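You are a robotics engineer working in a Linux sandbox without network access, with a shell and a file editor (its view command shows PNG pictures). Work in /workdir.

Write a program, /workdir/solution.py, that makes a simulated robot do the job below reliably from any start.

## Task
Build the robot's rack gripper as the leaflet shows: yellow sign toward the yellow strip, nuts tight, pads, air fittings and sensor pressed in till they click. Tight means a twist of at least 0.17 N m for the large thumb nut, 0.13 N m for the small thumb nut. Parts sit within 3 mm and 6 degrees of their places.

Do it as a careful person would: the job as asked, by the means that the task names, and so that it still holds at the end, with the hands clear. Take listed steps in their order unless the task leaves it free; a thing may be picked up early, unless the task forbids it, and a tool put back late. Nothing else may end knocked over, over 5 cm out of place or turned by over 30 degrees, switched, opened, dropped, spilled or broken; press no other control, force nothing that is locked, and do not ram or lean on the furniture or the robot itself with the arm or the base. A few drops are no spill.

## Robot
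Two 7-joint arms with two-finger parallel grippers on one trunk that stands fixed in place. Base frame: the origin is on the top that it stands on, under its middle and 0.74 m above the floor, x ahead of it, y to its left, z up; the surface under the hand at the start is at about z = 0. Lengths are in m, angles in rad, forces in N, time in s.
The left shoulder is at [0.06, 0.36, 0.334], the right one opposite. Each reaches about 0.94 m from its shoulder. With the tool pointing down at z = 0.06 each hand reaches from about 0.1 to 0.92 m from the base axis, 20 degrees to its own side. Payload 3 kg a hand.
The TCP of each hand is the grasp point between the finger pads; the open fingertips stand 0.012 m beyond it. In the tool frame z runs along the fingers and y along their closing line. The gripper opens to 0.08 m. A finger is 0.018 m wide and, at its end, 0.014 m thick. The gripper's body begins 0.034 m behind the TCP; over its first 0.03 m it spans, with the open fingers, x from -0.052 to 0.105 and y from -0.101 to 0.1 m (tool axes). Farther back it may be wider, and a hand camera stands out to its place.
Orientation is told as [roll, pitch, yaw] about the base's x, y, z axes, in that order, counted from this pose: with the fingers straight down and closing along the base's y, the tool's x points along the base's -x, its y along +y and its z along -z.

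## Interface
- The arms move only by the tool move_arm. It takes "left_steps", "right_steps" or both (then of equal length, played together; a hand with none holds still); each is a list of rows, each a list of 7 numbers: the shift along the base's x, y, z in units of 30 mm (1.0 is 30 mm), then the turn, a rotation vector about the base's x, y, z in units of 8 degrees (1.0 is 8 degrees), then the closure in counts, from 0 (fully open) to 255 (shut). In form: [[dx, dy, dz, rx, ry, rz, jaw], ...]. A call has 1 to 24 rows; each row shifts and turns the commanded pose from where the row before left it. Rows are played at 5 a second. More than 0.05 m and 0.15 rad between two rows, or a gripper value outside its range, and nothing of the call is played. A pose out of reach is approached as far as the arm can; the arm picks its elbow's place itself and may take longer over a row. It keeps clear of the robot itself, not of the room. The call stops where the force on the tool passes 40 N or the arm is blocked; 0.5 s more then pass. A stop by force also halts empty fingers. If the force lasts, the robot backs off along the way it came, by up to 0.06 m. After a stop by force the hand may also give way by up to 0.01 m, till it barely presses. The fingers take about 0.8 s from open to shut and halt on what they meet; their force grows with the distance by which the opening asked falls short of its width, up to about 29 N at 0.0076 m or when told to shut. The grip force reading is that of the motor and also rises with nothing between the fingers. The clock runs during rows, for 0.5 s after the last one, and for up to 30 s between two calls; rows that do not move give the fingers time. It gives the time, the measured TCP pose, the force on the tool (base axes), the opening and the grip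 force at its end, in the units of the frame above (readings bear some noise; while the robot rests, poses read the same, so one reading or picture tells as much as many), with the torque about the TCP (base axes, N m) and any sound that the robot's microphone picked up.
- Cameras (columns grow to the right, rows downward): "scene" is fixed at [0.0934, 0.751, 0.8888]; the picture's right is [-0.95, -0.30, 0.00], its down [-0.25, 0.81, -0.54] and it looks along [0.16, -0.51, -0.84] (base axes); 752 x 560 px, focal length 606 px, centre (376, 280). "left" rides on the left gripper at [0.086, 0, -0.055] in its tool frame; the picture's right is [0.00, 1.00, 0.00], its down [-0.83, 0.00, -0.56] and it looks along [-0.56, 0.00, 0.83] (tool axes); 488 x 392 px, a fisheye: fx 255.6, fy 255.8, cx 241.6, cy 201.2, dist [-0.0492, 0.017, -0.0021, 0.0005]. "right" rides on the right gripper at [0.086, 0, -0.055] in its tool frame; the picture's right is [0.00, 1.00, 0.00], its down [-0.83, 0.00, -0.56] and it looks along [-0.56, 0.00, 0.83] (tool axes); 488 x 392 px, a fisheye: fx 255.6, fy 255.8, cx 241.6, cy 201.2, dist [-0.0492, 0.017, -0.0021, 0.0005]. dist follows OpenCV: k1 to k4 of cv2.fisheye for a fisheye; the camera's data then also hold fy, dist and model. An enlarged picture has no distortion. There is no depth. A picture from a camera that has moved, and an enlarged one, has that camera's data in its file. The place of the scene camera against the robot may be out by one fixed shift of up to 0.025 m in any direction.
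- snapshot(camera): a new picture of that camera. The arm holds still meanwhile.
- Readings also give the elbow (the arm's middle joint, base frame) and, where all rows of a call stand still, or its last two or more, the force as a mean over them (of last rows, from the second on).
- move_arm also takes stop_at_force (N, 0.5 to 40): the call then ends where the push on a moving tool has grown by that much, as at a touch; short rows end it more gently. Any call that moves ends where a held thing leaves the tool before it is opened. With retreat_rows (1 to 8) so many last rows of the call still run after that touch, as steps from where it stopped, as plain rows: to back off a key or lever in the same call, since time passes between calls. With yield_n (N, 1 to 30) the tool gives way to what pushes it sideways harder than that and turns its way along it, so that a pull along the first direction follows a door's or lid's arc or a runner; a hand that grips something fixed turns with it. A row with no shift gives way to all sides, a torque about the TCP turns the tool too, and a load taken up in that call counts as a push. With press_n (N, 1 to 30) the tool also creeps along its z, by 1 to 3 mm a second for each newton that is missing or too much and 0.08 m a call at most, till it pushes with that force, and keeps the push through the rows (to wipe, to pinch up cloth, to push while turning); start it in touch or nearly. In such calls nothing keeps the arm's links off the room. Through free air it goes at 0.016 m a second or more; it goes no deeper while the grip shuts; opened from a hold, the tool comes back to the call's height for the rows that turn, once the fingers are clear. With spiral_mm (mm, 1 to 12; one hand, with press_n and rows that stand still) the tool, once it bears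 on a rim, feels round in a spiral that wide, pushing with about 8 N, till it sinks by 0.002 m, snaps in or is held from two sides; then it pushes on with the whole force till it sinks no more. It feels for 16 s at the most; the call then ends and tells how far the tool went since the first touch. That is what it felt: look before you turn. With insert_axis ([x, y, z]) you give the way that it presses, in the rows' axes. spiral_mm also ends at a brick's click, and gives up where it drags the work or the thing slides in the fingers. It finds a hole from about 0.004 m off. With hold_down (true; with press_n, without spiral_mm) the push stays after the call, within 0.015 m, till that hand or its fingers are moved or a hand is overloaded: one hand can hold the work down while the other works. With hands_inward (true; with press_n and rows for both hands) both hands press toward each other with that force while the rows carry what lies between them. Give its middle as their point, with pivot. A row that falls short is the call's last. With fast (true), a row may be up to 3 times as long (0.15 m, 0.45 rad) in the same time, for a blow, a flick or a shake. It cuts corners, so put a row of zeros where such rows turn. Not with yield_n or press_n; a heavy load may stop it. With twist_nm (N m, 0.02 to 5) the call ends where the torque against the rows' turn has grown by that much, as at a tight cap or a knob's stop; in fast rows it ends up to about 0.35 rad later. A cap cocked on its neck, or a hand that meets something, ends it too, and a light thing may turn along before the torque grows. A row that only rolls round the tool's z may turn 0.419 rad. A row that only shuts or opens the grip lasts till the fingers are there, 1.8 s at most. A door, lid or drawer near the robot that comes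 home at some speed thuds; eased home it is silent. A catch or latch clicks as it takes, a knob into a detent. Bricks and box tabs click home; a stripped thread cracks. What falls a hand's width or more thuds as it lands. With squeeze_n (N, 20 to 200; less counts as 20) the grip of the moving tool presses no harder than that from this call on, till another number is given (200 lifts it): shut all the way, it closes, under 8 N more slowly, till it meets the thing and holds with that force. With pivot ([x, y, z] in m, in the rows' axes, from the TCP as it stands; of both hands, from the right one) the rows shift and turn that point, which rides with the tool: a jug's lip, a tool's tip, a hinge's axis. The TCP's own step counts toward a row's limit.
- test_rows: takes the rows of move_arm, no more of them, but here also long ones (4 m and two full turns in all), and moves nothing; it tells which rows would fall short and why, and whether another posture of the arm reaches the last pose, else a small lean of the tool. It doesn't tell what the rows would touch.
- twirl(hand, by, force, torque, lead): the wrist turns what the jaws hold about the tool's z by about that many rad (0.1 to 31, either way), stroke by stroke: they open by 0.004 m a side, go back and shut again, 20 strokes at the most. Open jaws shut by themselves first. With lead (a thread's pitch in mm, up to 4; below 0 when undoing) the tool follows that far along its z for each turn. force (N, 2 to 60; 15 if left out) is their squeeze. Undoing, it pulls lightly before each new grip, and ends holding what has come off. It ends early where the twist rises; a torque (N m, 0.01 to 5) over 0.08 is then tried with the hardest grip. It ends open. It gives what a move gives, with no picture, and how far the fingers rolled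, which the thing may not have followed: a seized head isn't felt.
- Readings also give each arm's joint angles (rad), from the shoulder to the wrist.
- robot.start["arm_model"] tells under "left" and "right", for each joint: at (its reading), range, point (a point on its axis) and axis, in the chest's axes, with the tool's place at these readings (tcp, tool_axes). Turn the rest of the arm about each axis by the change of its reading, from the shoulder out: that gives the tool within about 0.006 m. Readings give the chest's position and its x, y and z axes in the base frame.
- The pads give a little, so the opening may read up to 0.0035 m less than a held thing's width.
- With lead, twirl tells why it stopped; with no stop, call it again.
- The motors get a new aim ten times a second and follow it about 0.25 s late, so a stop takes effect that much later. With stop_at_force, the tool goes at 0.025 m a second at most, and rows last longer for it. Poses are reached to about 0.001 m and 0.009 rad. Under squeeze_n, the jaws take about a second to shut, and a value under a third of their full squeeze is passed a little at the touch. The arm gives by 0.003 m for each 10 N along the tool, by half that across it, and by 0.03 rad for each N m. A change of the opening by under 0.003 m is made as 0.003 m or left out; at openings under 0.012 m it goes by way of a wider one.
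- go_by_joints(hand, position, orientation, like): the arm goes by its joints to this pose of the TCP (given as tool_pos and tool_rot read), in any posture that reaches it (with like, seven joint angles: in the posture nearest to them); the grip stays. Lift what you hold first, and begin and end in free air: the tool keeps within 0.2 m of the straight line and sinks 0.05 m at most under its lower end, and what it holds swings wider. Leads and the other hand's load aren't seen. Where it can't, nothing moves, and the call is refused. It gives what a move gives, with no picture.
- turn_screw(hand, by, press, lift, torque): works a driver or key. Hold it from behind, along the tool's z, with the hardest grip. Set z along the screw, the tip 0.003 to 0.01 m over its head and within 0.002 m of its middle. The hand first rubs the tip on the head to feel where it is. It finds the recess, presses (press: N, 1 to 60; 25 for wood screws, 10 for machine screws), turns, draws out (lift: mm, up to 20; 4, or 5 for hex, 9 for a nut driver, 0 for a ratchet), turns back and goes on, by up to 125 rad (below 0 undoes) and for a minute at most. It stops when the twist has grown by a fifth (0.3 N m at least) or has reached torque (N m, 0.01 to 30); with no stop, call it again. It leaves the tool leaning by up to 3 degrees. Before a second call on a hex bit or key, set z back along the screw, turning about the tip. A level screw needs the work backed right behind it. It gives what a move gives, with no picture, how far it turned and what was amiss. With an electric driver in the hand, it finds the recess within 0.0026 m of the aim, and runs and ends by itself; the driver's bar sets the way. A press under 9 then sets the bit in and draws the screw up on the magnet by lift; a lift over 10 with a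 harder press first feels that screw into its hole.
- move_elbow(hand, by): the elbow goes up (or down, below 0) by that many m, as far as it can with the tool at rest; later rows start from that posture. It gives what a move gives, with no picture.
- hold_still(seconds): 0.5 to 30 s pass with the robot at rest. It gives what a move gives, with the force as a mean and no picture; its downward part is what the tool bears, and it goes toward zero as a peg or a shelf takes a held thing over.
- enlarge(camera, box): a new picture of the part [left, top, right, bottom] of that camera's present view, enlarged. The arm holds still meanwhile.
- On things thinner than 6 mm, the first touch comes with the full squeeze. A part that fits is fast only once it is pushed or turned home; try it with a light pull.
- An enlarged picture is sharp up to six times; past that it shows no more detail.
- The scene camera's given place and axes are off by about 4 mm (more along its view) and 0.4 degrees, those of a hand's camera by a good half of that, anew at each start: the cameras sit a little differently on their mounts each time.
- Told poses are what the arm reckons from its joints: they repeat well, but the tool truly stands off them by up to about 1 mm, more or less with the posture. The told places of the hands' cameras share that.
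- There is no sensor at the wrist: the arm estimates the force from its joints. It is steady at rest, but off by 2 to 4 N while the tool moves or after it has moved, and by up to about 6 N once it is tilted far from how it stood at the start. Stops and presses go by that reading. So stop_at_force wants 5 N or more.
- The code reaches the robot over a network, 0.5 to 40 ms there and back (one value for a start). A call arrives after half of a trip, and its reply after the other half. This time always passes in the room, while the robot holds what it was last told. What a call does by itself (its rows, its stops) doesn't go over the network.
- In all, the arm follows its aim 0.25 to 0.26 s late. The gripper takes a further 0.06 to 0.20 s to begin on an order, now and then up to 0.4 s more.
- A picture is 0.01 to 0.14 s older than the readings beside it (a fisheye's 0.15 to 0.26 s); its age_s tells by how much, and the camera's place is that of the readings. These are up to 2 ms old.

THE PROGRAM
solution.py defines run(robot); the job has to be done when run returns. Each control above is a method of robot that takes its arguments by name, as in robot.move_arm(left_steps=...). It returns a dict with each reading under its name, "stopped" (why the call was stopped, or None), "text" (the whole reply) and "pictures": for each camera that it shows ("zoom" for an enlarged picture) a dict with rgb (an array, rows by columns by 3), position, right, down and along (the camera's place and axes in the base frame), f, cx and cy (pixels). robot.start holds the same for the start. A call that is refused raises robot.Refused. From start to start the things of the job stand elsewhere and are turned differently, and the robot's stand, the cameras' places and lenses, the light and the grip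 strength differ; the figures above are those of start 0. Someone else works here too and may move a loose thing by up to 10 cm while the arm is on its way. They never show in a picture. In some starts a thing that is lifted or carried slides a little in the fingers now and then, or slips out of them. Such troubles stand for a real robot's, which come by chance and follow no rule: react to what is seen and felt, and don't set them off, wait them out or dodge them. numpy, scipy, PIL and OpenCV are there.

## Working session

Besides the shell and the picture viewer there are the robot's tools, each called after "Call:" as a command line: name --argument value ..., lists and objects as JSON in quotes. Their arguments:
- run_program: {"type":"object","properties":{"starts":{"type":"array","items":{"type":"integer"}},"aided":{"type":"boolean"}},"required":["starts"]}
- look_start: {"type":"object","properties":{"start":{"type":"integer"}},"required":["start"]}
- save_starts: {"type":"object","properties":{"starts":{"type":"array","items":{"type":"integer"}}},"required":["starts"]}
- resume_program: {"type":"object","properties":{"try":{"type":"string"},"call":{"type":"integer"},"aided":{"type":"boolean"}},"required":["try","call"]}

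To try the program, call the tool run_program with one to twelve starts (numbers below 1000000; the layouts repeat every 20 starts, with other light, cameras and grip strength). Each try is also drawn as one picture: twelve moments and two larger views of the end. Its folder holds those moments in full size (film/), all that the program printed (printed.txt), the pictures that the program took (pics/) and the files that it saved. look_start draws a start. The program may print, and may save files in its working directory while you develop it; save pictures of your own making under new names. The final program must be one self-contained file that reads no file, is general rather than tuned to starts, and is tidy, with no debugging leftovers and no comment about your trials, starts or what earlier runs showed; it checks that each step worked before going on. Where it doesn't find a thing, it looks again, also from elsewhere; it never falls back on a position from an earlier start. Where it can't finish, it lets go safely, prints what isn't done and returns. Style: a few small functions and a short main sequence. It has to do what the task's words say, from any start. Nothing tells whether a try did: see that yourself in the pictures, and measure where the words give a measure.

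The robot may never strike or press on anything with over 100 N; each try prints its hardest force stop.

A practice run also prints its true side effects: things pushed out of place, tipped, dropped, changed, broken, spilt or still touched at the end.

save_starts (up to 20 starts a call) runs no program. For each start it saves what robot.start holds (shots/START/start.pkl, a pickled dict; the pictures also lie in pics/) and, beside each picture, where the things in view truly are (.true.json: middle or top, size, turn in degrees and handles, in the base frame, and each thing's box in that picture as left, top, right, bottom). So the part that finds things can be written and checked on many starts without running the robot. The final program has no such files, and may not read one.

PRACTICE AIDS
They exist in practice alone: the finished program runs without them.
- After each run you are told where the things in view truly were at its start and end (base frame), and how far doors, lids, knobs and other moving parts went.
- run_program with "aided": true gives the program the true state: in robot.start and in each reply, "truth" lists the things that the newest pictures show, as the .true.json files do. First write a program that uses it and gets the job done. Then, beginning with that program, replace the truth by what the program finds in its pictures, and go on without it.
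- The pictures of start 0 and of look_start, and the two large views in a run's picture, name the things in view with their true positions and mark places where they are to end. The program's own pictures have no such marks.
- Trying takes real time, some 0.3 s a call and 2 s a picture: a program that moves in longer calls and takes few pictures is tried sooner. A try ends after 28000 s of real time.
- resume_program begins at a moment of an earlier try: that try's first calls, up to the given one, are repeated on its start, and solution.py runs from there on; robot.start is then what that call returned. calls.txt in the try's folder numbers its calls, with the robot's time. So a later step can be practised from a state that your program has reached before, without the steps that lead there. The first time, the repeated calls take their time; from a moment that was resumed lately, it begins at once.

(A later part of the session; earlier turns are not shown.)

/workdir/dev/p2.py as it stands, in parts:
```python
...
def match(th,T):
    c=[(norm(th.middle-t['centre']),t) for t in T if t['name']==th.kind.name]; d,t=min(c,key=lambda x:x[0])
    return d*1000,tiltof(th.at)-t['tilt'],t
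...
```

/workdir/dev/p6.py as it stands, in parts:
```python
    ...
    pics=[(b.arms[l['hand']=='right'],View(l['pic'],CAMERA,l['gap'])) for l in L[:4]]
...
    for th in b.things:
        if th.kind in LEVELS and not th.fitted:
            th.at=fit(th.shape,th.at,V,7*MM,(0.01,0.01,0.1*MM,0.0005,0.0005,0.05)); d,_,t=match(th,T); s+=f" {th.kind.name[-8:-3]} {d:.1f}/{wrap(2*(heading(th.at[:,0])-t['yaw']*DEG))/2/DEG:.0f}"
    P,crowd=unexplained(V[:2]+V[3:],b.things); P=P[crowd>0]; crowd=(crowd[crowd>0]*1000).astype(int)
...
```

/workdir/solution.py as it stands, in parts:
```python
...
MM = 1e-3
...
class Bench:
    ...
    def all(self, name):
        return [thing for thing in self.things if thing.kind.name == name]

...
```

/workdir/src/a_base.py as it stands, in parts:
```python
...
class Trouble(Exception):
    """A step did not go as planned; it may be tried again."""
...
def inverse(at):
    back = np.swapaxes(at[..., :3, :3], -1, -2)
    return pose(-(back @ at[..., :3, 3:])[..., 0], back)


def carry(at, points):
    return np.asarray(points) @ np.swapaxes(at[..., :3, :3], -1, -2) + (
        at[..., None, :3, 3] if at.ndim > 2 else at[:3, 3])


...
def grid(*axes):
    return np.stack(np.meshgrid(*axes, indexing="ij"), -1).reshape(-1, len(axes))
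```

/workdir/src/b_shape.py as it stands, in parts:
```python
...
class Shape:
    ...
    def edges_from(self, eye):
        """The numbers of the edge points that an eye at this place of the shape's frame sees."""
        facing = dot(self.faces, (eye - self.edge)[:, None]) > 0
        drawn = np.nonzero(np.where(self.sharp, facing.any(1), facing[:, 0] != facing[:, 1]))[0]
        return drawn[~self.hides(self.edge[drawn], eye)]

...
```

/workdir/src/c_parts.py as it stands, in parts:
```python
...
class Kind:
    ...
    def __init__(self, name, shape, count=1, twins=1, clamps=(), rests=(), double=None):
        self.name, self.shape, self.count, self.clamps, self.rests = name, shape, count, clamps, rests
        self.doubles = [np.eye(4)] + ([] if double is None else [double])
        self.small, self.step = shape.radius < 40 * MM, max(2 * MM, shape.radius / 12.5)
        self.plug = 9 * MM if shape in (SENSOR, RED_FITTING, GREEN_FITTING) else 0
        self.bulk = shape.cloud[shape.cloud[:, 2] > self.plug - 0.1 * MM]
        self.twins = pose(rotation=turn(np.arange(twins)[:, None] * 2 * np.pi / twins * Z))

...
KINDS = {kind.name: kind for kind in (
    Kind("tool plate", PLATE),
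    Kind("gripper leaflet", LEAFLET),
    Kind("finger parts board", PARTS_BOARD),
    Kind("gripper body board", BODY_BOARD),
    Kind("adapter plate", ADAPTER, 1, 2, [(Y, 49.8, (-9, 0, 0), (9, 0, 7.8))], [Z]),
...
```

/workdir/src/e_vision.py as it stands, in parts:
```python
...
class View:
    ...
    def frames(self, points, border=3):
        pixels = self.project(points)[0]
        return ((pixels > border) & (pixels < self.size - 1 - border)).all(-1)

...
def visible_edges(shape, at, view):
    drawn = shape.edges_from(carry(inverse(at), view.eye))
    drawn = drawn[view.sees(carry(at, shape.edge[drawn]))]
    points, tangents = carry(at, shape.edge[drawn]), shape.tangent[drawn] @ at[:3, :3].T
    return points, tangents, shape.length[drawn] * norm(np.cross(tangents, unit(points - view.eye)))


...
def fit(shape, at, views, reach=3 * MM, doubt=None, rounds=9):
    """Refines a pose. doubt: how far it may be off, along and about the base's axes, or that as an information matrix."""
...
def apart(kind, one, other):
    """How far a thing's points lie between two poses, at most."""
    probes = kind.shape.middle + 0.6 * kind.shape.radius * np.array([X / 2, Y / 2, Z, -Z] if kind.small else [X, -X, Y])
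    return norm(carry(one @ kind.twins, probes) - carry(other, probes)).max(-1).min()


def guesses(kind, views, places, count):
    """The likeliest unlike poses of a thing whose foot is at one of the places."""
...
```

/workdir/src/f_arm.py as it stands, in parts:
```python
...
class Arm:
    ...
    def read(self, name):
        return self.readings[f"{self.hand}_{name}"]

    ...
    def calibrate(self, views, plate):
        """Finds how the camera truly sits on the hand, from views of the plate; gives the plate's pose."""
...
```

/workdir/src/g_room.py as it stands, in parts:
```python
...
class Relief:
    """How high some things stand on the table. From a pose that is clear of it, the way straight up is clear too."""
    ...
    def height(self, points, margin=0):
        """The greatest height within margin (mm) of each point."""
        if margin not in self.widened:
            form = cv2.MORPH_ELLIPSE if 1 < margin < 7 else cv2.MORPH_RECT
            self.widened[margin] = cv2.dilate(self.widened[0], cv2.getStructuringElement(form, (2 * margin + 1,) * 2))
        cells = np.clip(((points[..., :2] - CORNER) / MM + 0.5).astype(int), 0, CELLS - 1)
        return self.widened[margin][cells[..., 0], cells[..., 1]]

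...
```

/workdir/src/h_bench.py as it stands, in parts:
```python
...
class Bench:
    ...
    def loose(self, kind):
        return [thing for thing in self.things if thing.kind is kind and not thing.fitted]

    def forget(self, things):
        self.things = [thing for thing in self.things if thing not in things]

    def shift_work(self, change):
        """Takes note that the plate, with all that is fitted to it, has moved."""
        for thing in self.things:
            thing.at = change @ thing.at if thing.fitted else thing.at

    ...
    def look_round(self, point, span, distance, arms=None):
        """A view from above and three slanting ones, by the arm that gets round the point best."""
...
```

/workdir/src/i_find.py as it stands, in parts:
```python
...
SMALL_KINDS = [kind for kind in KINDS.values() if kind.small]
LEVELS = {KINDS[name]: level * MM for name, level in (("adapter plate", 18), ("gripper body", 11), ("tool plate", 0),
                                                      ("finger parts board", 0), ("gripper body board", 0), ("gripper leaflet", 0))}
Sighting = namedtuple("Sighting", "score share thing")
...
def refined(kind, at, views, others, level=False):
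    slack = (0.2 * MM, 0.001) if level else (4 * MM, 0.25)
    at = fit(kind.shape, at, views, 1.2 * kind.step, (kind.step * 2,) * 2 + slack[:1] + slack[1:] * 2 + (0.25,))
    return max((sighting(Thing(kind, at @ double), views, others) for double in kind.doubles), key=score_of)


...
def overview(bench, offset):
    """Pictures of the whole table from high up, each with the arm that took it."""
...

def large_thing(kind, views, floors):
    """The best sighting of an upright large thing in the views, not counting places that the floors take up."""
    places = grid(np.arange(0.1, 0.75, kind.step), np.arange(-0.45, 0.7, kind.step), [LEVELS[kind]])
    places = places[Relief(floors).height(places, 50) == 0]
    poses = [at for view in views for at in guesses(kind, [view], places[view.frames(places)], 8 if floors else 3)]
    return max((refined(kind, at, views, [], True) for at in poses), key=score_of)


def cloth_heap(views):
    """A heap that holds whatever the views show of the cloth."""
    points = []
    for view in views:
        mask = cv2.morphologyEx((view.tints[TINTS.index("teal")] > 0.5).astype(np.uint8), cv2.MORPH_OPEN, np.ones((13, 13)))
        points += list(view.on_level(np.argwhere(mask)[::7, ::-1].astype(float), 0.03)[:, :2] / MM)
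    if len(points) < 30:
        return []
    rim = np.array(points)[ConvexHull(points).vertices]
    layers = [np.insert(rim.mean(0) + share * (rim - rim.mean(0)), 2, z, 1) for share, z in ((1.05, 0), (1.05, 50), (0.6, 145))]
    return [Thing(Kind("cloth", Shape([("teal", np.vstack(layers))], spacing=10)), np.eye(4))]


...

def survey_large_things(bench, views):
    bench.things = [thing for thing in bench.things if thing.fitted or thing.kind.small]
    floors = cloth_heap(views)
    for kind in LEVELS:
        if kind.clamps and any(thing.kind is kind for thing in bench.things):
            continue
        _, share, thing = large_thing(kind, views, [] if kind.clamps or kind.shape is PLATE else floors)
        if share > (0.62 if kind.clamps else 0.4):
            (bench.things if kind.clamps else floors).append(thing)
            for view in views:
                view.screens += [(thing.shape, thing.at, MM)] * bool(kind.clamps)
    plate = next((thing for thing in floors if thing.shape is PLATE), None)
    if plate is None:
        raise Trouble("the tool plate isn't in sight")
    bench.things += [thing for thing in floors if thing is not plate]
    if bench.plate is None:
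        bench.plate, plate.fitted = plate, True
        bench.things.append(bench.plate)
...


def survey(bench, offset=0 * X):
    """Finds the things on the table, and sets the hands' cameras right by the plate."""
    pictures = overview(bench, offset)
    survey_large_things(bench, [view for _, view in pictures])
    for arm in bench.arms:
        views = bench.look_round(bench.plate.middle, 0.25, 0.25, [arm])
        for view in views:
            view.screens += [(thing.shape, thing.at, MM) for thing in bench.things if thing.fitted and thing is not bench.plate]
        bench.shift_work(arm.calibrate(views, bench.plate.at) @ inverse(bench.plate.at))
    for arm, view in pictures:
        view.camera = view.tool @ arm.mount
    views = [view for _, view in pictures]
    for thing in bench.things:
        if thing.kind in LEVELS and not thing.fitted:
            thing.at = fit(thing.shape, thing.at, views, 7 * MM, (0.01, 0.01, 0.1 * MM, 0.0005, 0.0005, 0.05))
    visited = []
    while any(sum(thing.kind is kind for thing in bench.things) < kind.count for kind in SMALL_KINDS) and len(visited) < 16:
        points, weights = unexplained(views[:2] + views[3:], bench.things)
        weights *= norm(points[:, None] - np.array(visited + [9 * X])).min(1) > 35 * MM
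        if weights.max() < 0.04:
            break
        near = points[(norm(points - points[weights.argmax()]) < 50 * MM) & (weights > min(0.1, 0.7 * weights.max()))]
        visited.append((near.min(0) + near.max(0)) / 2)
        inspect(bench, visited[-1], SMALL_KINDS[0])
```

View /workdir/pics/m.png

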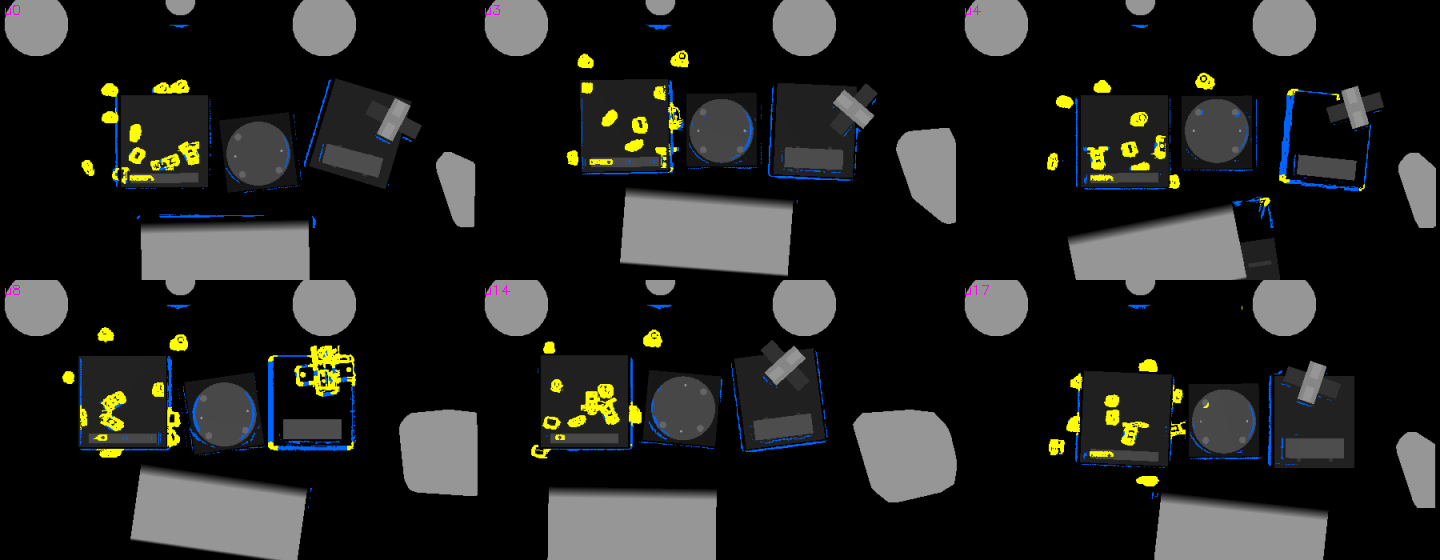

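```bash
cd /workdir; export OPENBLAS_NUM_THREADS=1; python3 - <<'E'
p='src/c_parts.py'; s=open(p).read()
s=s.replace("max(2 * MM, shape.radius / 12.5)","np.clip(shape.radius / 12.5, 2 * MM, 11 * MM)")
open(p,'w').write(s)
p='src/e_vision.py'; s=open(p).read()
s=s.replace('''    drawn = shape.edges_from(carry(inverse(at), view.eye))
''','''    if not view.frames(carry(at, shape.edge[::5])).any():
        return np.zeros((0, 3)), np.zeros((0, 3)), np.zeros(0)
    drawn = shape.edges_from(carry(inverse(at), view.eye))
''')
open(p,'w').write(s)
p='src/i_find.py'; s=open(p).read()
a=s.index('def large_thing'); b=s.index('def cloth_heap')
s=s[:a]+'''def large_thing(kind, views, known):
    """The best sighting of an upright large thing; one that stands on the table is sought beside those known."""
    places = grid(np.arange(0.1, 0.75, kind.step), np.arange(-0.45, 0.7, kind.step), [LEVELS[kind]])
    places = places[Relief([thing for thing in known if thing.kind.floor and kind.floor]).height(places, 50) == 0]
    poses = [at for view in views for at in guesses(kind, [view], places[view.frames(places)], 4)]
    poses = [at for number, at in enumerate(poses) if all(apart(kind, at, other) > kind.step for other in poses[:number])]
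    best = max((refined(kind, at, views, [], True) for at in poses), key=score_of)
    return max(best, refined(kind, best.thing.at, views, [], True), key=score_of)


'''+s[b:]
a=s.index('def survey_large_things'); b=s.index('    visited = []')
s=s[:a]+'''def find_large_things(bench, views, kinds):
    for kind in kinds:
        bench.forget(bench.loose(kind))
        if not any(thing.kind is kind for thing in bench.things):
            _, share, thing = large_thing(kind, views, bench.things)
            bench.things += [thing] * bool(share > (0.4 if kind.floor else 0.6))
        for view in views:
            view.screens += [(thing.shape, thing.at, MM) for thing in bench.loose(kind) if not kind.floor]


def find_plate(bench, views):
    _, share, plate = max((large_thing(KINDS["tool plate"], [view], []) for view in views), key=score_of)
    if share < 0.45:
        raise Trouble("the tool plate isn't in sight")
    if bench.plate is None:
        bench.plate, plate.fitted = plate, True
        bench.things.append(plate)
    bench.shift_work(plate.at @ inverse(bench.plate.at))


def survey(bench, offset=0 * X):
    """Finds the things on the table, and sets the hands' cameras right by the plate."""
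    pictures = overview(bench, offset)
    views = [view for _, view in pictures]
    bench.things = [thing for thing in bench.things if thing.kind.name in KINDS] + cloth_heap(views)
    find_plate(bench, views)
    find_large_things(bench, views[:3], [KINDS["gripper leaflet"]])
    for arm in bench.arms:
        close = bench.look_round(bench.plate.middle, 0.25, 0.25, [arm])
        for view in close:
            view.screens += [(thing.shape, thing.at, MM) for thing in bench.things if thing.fitted and thing is not bench.plate]
        bench.shift_work(arm.calibrate(close, bench.plate.at) @ inverse(bench.plate.at))
    for arm, view in pictures:
        view.camera = view.tool @ arm.mount
    find_large_things(bench, views, LEVELS)
'''+s[b:]
s=s.replace('''(("adapter plate", 18), ("gripper body", 11), ("tool plate", 0),
                                                      ("finger parts board", 0), ("gripper body board", 0), ("gripper leaflet", 0))}''','''(("tool plate", 0), ("adapter plate", 18), ("gripper body", 11),
                                                      ("gripper leaflet", 0), ("finger parts board", 0), ("gripper body board", 0))}''')
open(p,'w').write(s)
p='src/c_parts.py'; s=open(p).read()
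s=s.replace("        self.plug =","        self.floor = not clamps\n        self.plug =")
open(p,'w').write(s)
p='dev/p6.py'; s=open(p).read()
s=s.replace("survey_large_things(b,[v for _,v in pics]); b.plate.at=M['plateright']; V=[l['view'] for l in L[:4]]; s=f'{n} {time.time()-t0:.0f}s'","U=[v for _,v in pics]; b.things=cloth_heap(U); find_plate(b,U); find_large_things(b,U[:3],[KINDS['gripper leaflet']]); s=f'{n} pl {match(b.plate,T)[0]:.0f} lf {match(b.things[-1],T)[0]:.0f}'; b.plate.at=M['plateright']; V=[l['view'] for l in L[:4]]; find_large_things(b,V,LEVELS); s+=f' {time.time()-t0:.0f}s'").replace("th.at=fit(th.shape,th.at,V,7*MM,(0.01,0.01,0.1*MM,0.0005,0.0005,0.05)); ","")
open(p,'w').write(s)
E
(python3 dev/p6.py $(seq 0 9) > /tmp/a.txt &  python3 dev/p6.py $(seq 10 19) > /tmp/b.txt; wait); cat /tmp/a.txt /tmp/b.txt
```

```text
0 pl 5 lf 8 18s er pl 1.2/0 per b 0.7/0  leaf 2.0/1 ts bo 0.4/0 dy bo 0.7/0 least crowd 204 false 28 7
1 pl 1 lf 1 14s er pl 0.6/-0 per b 0.6/1  leaf 1.4/0 ts bo 0.4/-0 dy bo 1.7/-0 least crowd 311 false 49 7
2 pl 6 lf 5 12s er pl 1.2/0 per b 1.2/-0  leaf 1.0/0 ts bo 1.4/0 dy bo 0.8/0 least crowd 335 false 30 7
3 pl 3 lf 5 13s er pl 1.2/0 per b 1.0/0  leaf 2.2/-0 ts bo 1.8/-0 dy bo 1.1/0 least crowd 225 false 98 7
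4 pl 4 lf 2 13s er pl 0.7/-0 per b 2.0/-0  leaf 1.5/-0 ts bo 0.5/0 dy bo 1.7/0 least crowd 334 false 46 7
5 pl 1 lf 1 13s er pl 0.7/0 per b 1.8/0  leaf 0.9/0 ts bo 0.8/-0 dy bo 1.1/1 least crowd 351 false 35 7
6 pl 2 lf 2 13s er pl 1.3/0 per b 1.8/-0  leaf 1.4/0 ts bo 1.0/0 dy bo 1.9/0 least crowd 301 false 173 7
7 pl 1 lf 73 13s er pl 1.8/0 per b 2.4/0  leaf 2.3/0 ts bo 1.7/-0 dy bo 1.9/0 least crowd 310 false 43 7
8 pl 6 lf 4 13s er pl 0.6/0 per b 1.0/0  leaf 2.0/-0 ts bo 1.3/-0 dy bo 2.0/-0 least crowd 247 false 45 7
9 pl 2 lf 2 12s er pl 1.1/0 per b 1.0/-0  leaf 1.7/0 ts bo 0.6/0 dy bo 1.4/0 least crowd 153 false 36 7
10 pl 3 lf 4 18s er pl 1.3/-0 per b 1.2/1  leaf 1.1/-0 ts bo 1.0/0 dy bo 1.3/-0 least crowd 235 false 68 7
11 pl 1 lf 1 15s er pl 1.3/-0 per b 1.2/0  leaf 1.4/-0 ts bo 0.6/-0 dy bo 1.4/-0 least crowd 300 false 59 7
12 pl 1 lf 1 14s er pl 0.6/1 per b 0.4/-0  leaf 1.2/0 ts bo 0.4/0 dy bo 0.2/1 least crowd 319 false 105 7
13 pl 4 lf 1 13s er pl 1.2/-0 per b 1.4/-0  leaf 136.3/-0 ts bo 0.8/-0 dy bo 1.6/-1 least crowd 81 false 851 7
14 pl 2 lf 7 13s er pl 0.5/0 per b 1.3/0  leaf 7.9/0 ts bo 0.3/-0 dy bo 2.4/0 least crowd 187 false 82 7
15 pl 3 lf 3 13s er pl 1.4/-0 per b 1.4/-0  leaf 0.8/0 ts bo 1.2/0 dy bo 1.5/-0 least crowd 302 false 86 7
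16 pl 3 lf 2 13s er pl 1.2/0 per b 1.6/0  leaf 1.5/0 ts bo 0.9/-0 dy bo 1.6/0 least crowd 314 false 43 7
17 pl 3 lf 3 13s er pl 0.5/0 per b 1.2/0  leaf 0.4/-0 ts bo 1.3/0 dy bo 1.5/0 least crowd 298 false 95 7
18 pl 6 lf 6 13s er pl 0.7/0 per b 1.1/-0  leaf 1.8/0 ts bo 1.7/-0 dy bo 1.5/-0 least crowd 309 false 182 7
19 pl 4 lf 4 12s er pl 1.7/-0 per b 1.8/0  leaf 0.8/-0 ts bo 0.6/0 dy bo 1.9/-0 least crowd 300 false 91 7
```

```bash
cd /workdir; ls; wc -l src/*.py dev/*.py; cat dev/build.sh; cat src/a_base.py src/b_shape.py
```

```text
__pycache__
dev
pics
runs
shots
solution.py
src
start0
    86 src/a_base.py
   129 src/b_shape.py
   147 src/c_parts.py
    85 src/d_kin.py
   211 src/e_vision.py
   173 src/f_arm.py
    67 src/g_room.py
    94 src/h_bench.py
   192 src/i_find.py
    76 src/j_plan.py
    29 dev/c1.py
     3 dev/const.py
    12 dev/d1.py
    26 dev/d2.py
    17 dev/d3.py
    20 dev/data.py
    72 dev/dims.py
    12 dev/fake.py
    62 dev/lab.py
    61 dev/lab2.py
    46 dev/lib0.py
    41 dev/lib1.py
     3 dev/load.py
    18 dev/m.py
     9 dev/ml.py
    46 dev/models.py
    12 dev/mt.py
    29 dev/p1.py
    24 dev/p2.py
    10 dev/p3.py
    26 dev/p4.py
     9 dev/p5.py
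    15 dev/p6.py
    15 dev/r1.py
    15 dev/r2.py
    20 dev/r3.py
    10 dev/r4.py
    18 dev/t1.py
     4 dev/t2.py
    14 dev/tk.py
    33 dev/trace.py
    37 dev/tri.py
    29 dev/x1.py
    20 dev/x2.py
    20 dev/x3.py
    22 dev/x4.py
    17 dev/x5.py
    56 dev/x6.py
    35 dev/y1.py
    20 dev/y2.py
  2247 total
#!/bin/sh
# build.sh [extra files...] : src/*.py (or $SRC) + extras -> solution.py
cd /workdir
cat ${SRC:-src/*.py} "$@" > solution.py && python3 -m py_compile solution.py && wc -l solution.py
"""Builds the rack gripper: finds each part with the hand cameras, turns it over if need be, and fits it."""
from collections import namedtuple
from functools import cached_property, lru_cache
from operator import attrgetter

import cv2
import numpy as np
from scipy.spatial import ConvexHull
from scipy.spatial.transform import Rotation

MM = 1e-3
DEG = np.pi / 180
X, Y, Z = np.eye(3)
HANDS = ("left", "right")


class Trouble(Exception):
    """A step did not go as planned; it may be tried again."""


# ---------------------------------------------------------------- poses

def turn(vector):
    return Rotation.from_rotvec(vector).as_matrix()


def pose(position=(0, 0, 0), rotation=np.eye(3)):
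    position, rotation = np.asarray(position, float), np.asarray(rotation, float)
    out = np.zeros(np.broadcast_shapes(position.shape[:-1], rotation.shape[:-2]) + (4, 4))
    out[..., :3, :3], out[..., :3, 3], out[..., 3, 3] = rotation, position, 1
    return out


def flat(x, y, z=0.0, yaw=0.0):
    return pose((x, y, z), turn(Z * yaw))


def inverse(at):
    back = np.swapaxes(at[..., :3, :3], -1, -2)
    return pose(-(back @ at[..., :3, 3:])[..., 0], back)


def carry(at, points):
    return np.asarray(points) @ np.swapaxes(at[..., :3, :3], -1, -2) + (
        at[..., None, :3, 3] if at.ndim > 2 else at[:3, 3])


def shifted(at, shift):
    return pose(at[..., :3, 3] + shift, at[..., :3, :3])


def norm(vectors):
    return np.linalg.norm(vectors, axis=-1)


def unit(vectors):
    return vectors / np.maximum(norm(vectors), 1e-12)[..., None]


def dot(a, b):
    return (a * b).sum(-1)


def turn_between(start, end):
    return Rotation.from_matrix(end[..., :3, :3] @ np.swapaxes(start[..., :3, :3], -1, -2)).as_rotvec()


def aligning(start, end):
    """The smallest rotation that takes one unit vector to another."""
    axis = np.cross(start, end)
    if norm(axis) < 1e-9:
        axis = np.cross(start, X if abs(start[0]) < 0.9 else Y)
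    return turn(unit(axis) * np.arccos(np.clip(start @ end, -1, 1)))


def heading(vector):
    return np.arctan2(vector[..., 1], vector[..., 0])


def wrap(angle):
    return (angle + np.pi) % (2 * np.pi) - np.pi


def grid(*axes):
    return np.stack(np.meshgrid(*axes, indexing="ij"), -1).reshape(-1, len(axes))


# ---------------------------------------------------------------- shapes (drawn in mm, kept in m)

HUES = {"red": (6, 10), "orange": (23, 9), "brass": (43, 13), "yellow": (48, 13), "green": (122, 28),
        "teal": (168, 20), "blue": (225, 25)}
TINTS = [*HUES, "black"]
SKETCH = 56


def block(xs, ys, zs, bevel=0.0):
    """The corners of a box whose edges are rounded off by the bevel."""
    inner = grid(*[(low + bevel, high - bevel) for low, high in (xs, ys, zs)])
    if not bevel:
        return inner
    steps = np.array([step for step in grid(*[(0, 0.5, 1)] * 3) if step.max() == 1])
    outward = np.sign(inner - inner.mean(0))
    return (inner[:, None] + bevel * outward[:, None] * unit(steps)).reshape(-1, 3)


def circle(radius, z, at=(0, 0), sides=32):
    angles = np.arange(sides) * 2 * np.pi / sides
    return np.stack([at[0] + radius * np.cos(angles), at[1] + radius * np.sin(angles), np.full(sides, z)], 1)


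def lathe(profile, at=(0, 0), sides=32):
    return np.concatenate([circle(radius, z, at, sides) for radius, z in profile])


def oblong(xs, ys, z):
    return grid(xs, ys, [z])[[0, 2, 3, 1]]


def along_lines(starts, ends, spacing):
    """Evenly spread points on some line pieces: the points, their piece and the length that each stands for."""
    lengths = norm(ends - starts)
    counts = np.maximum(1, np.round(lengths / spacing)).astype(int)
    piece = np.repeat(np.arange(len(counts)), counts)
    share = (np.arange(len(piece)) - np.repeat(np.cumsum(counts) - counts, counts) + 0.5) / counts[piece]
    return starts[piece] + share[:, None] * (ends - starts)[piece], piece, (lengths / counts)[piece]


class Shape:
    """Convex solids of some colour, and outlines drawn on their top (+1) or bottom (-1) faces.
    Edges lower than shade are lost in the thing's own shadow."""

    def __init__(self, solids, outlines=(), spacing=1.0, shade=-np.inf):
        self.solids = [corners * MM for _, corners in solids]
        self.planes, lines, skins, tints = [], [], [], []
        for colour, corners in solids:
            hull = ConvexHull(corners * MM)
            self.planes.append(np.unique(hull.equations.round(6), axis=0))
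            lines.append(self.hull_lines(hull))
            skins.append(self.hull_skin(hull, 2 * spacing * MM))
            tints += [TINTS.index(colour) if colour in TINTS else -1] * len(skins[-1])
        for side, corners in outlines:
            normals = np.tile(side * Z, (len(corners), 1))
            lines.append(np.stack([corners * MM, np.roll(corners, 1, 0) * MM, normals, normals], 1))
        self.cover = [corners * MM for _, corners in outlines] + [
            solid for solid in self.solids if np.ptp(solid[:, 2]) > 0.03 or np.ptp(solid, axis=0).max() < 0.15]
        lines, skin = np.concatenate(lines), np.concatenate(skins)
        points, piece, lengths = along_lines(lines[:, 0], lines[:, 1], spacing * MM)
        bare = (self.distance(points) > -0.05 * MM) & (points[:, 2] > shade * MM)
        self.edge, self.length, lines = points[bare], lengths[bare], lines[piece[bare]]
        self.tangent, self.faces = unit(lines[:, 1] - lines[:, 0]), lines[:, 2:]
        cosine = dot(lines[:, 2], lines[:, 3])
        self.sharp = (cosine < np.cos(50 * DEG)) | (cosine > 1 - 1e-9)
        bare = self.distance(skin[:, :3] + 0.2 * MM * skin[:, 3:]) > 0
        self.skin, self.normal, self.tint = skin[bare, :3], skin[bare, 3:], np.array(tints)[bare]
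        self.patch = spacing ** 2 * MM
        corners = np.concatenate(self.solids)
        self.corners = corners[ConvexHull(corners).vertices]
        self.middle = (corners.min(0) + corners.max(0)) / 2
        self.radius = norm(corners - self.middle).max()
        points = np.concatenate([self.edge[self.sharp], self.skin])
        self.cloud = points[np.unique(np.round(points / (2 * spacing * MM)), axis=0, return_index=True)[1]]

    @staticmethod
    def hull_lines(hull):
        face, corner = np.nonzero(hull.neighbors > np.arange(len(hull.neighbors))[:, None])
        ends = [hull.points[hull.simplices[face, (corner + step) % 3]] for step in (1, 2)]
        lines = np.stack([*ends, hull.equations[face, :3], hull.equations[hull.neighbors[face, corner], :3]], 1)
        return lines[dot(lines[:, 2], lines[:, 3]) < np.cos(DEG)]

    @staticmethod
    def hull_skin(hull, spacing):
        triangles = hull.points[hull.simplices]
        areas = np.cumsum(norm(np.cross(triangles[:, 1] - triangles[:, 0], triangles[:, 2] - triangles[:, 0])))
        count = int(areas[-1] / 2 / spacing ** 2) + 1
        face = np.searchsorted(areas, (np.arange(count) + 0.5) / count * areas[-1])
        weights = np.random.default_rng(0).dirichlet((1, 1, 1), count)
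        return np.hstack([(weights[:, :, None] * triangles[face]).sum(1), hull.equations[face, :3]])

    def distance(self, points):
        """About how far the points lie outside the shape (below 0: inside)."""
        return np.min([(points @ planes[:, :3].T + planes[:, 3]).max(-1) for planes in self.planes], axis=0)

    def hides(self, points, eye, margin=-0.1 * MM):
        hidden = np.zeros(len(points), bool)
        for planes in self.planes:
            near = points @ planes[:, :3].T + planes[:, 3] - margin
            slope = planes[:, :3] @ eye + planes[:, 3] - margin - near
            crossing = -near / np.where(abs(slope) < 1e-12, 1e-12, slope)
            enter = np.where(slope < 0, crossing, 0).max(1, initial=0)
            hidden |= enter < np.where(slope >= 0, crossing, 1).min(1, initial=1)
        return hidden

    def edges_from(self, eye):
        """The numbers of the edge points that an eye at this place of the shape's frame sees."""
        facing = dot(self.faces, (eye - self.edge)[:, None]) > 0
        drawn = np.nonzero(np.where(self.sharp, facing.any(1), facing[:, 0] != facing[:, 1]))[0]
        return drawn[~self.hides(self.edge[drawn], eye)]

    def tinted_from(self, eye):
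        """The numbers of the coloured points that the eye sees."""
        drawn = np.nonzero((self.tint >= 0) & (dot(self.normal, unit(eye - self.skin)) > 0.25))[0]
        return drawn[~self.hides(self.skin[drawn], eye)]

    @lru_cache(maxsize=None)
    def sketch(self, direction):
        """A fair sample of what is seen from a direction: points, tangents, tints (-1 on edges) and their weight."""
        toward = unit(np.array(direction, float) + 1e-3)
        edges, skin = self.edges_from(self.middle + 0.3 * toward), self.tinted_from(self.middle + 0.3 * toward)
        weights = np.cumsum(np.concatenate([self.length[edges] * norm(np.cross(self.tangent[edges], toward)),
                                            self.patch * self.normal[skin] @ toward]))
        chosen = np.searchsorted(weights, (np.arange(SKETCH) + 0.5) / SKETCH * weights[-1])
        table = np.vstack([np.column_stack([self.edge[edges], self.tangent[edges], np.full(len(edges), -1)]),
                           np.column_stack([self.skin[skin], self.normal[skin], self.tint[skin]])])[chosen]
        return np.column_stack([table, np.full(SKETCH, weights[-1] / SKETCH)])
```

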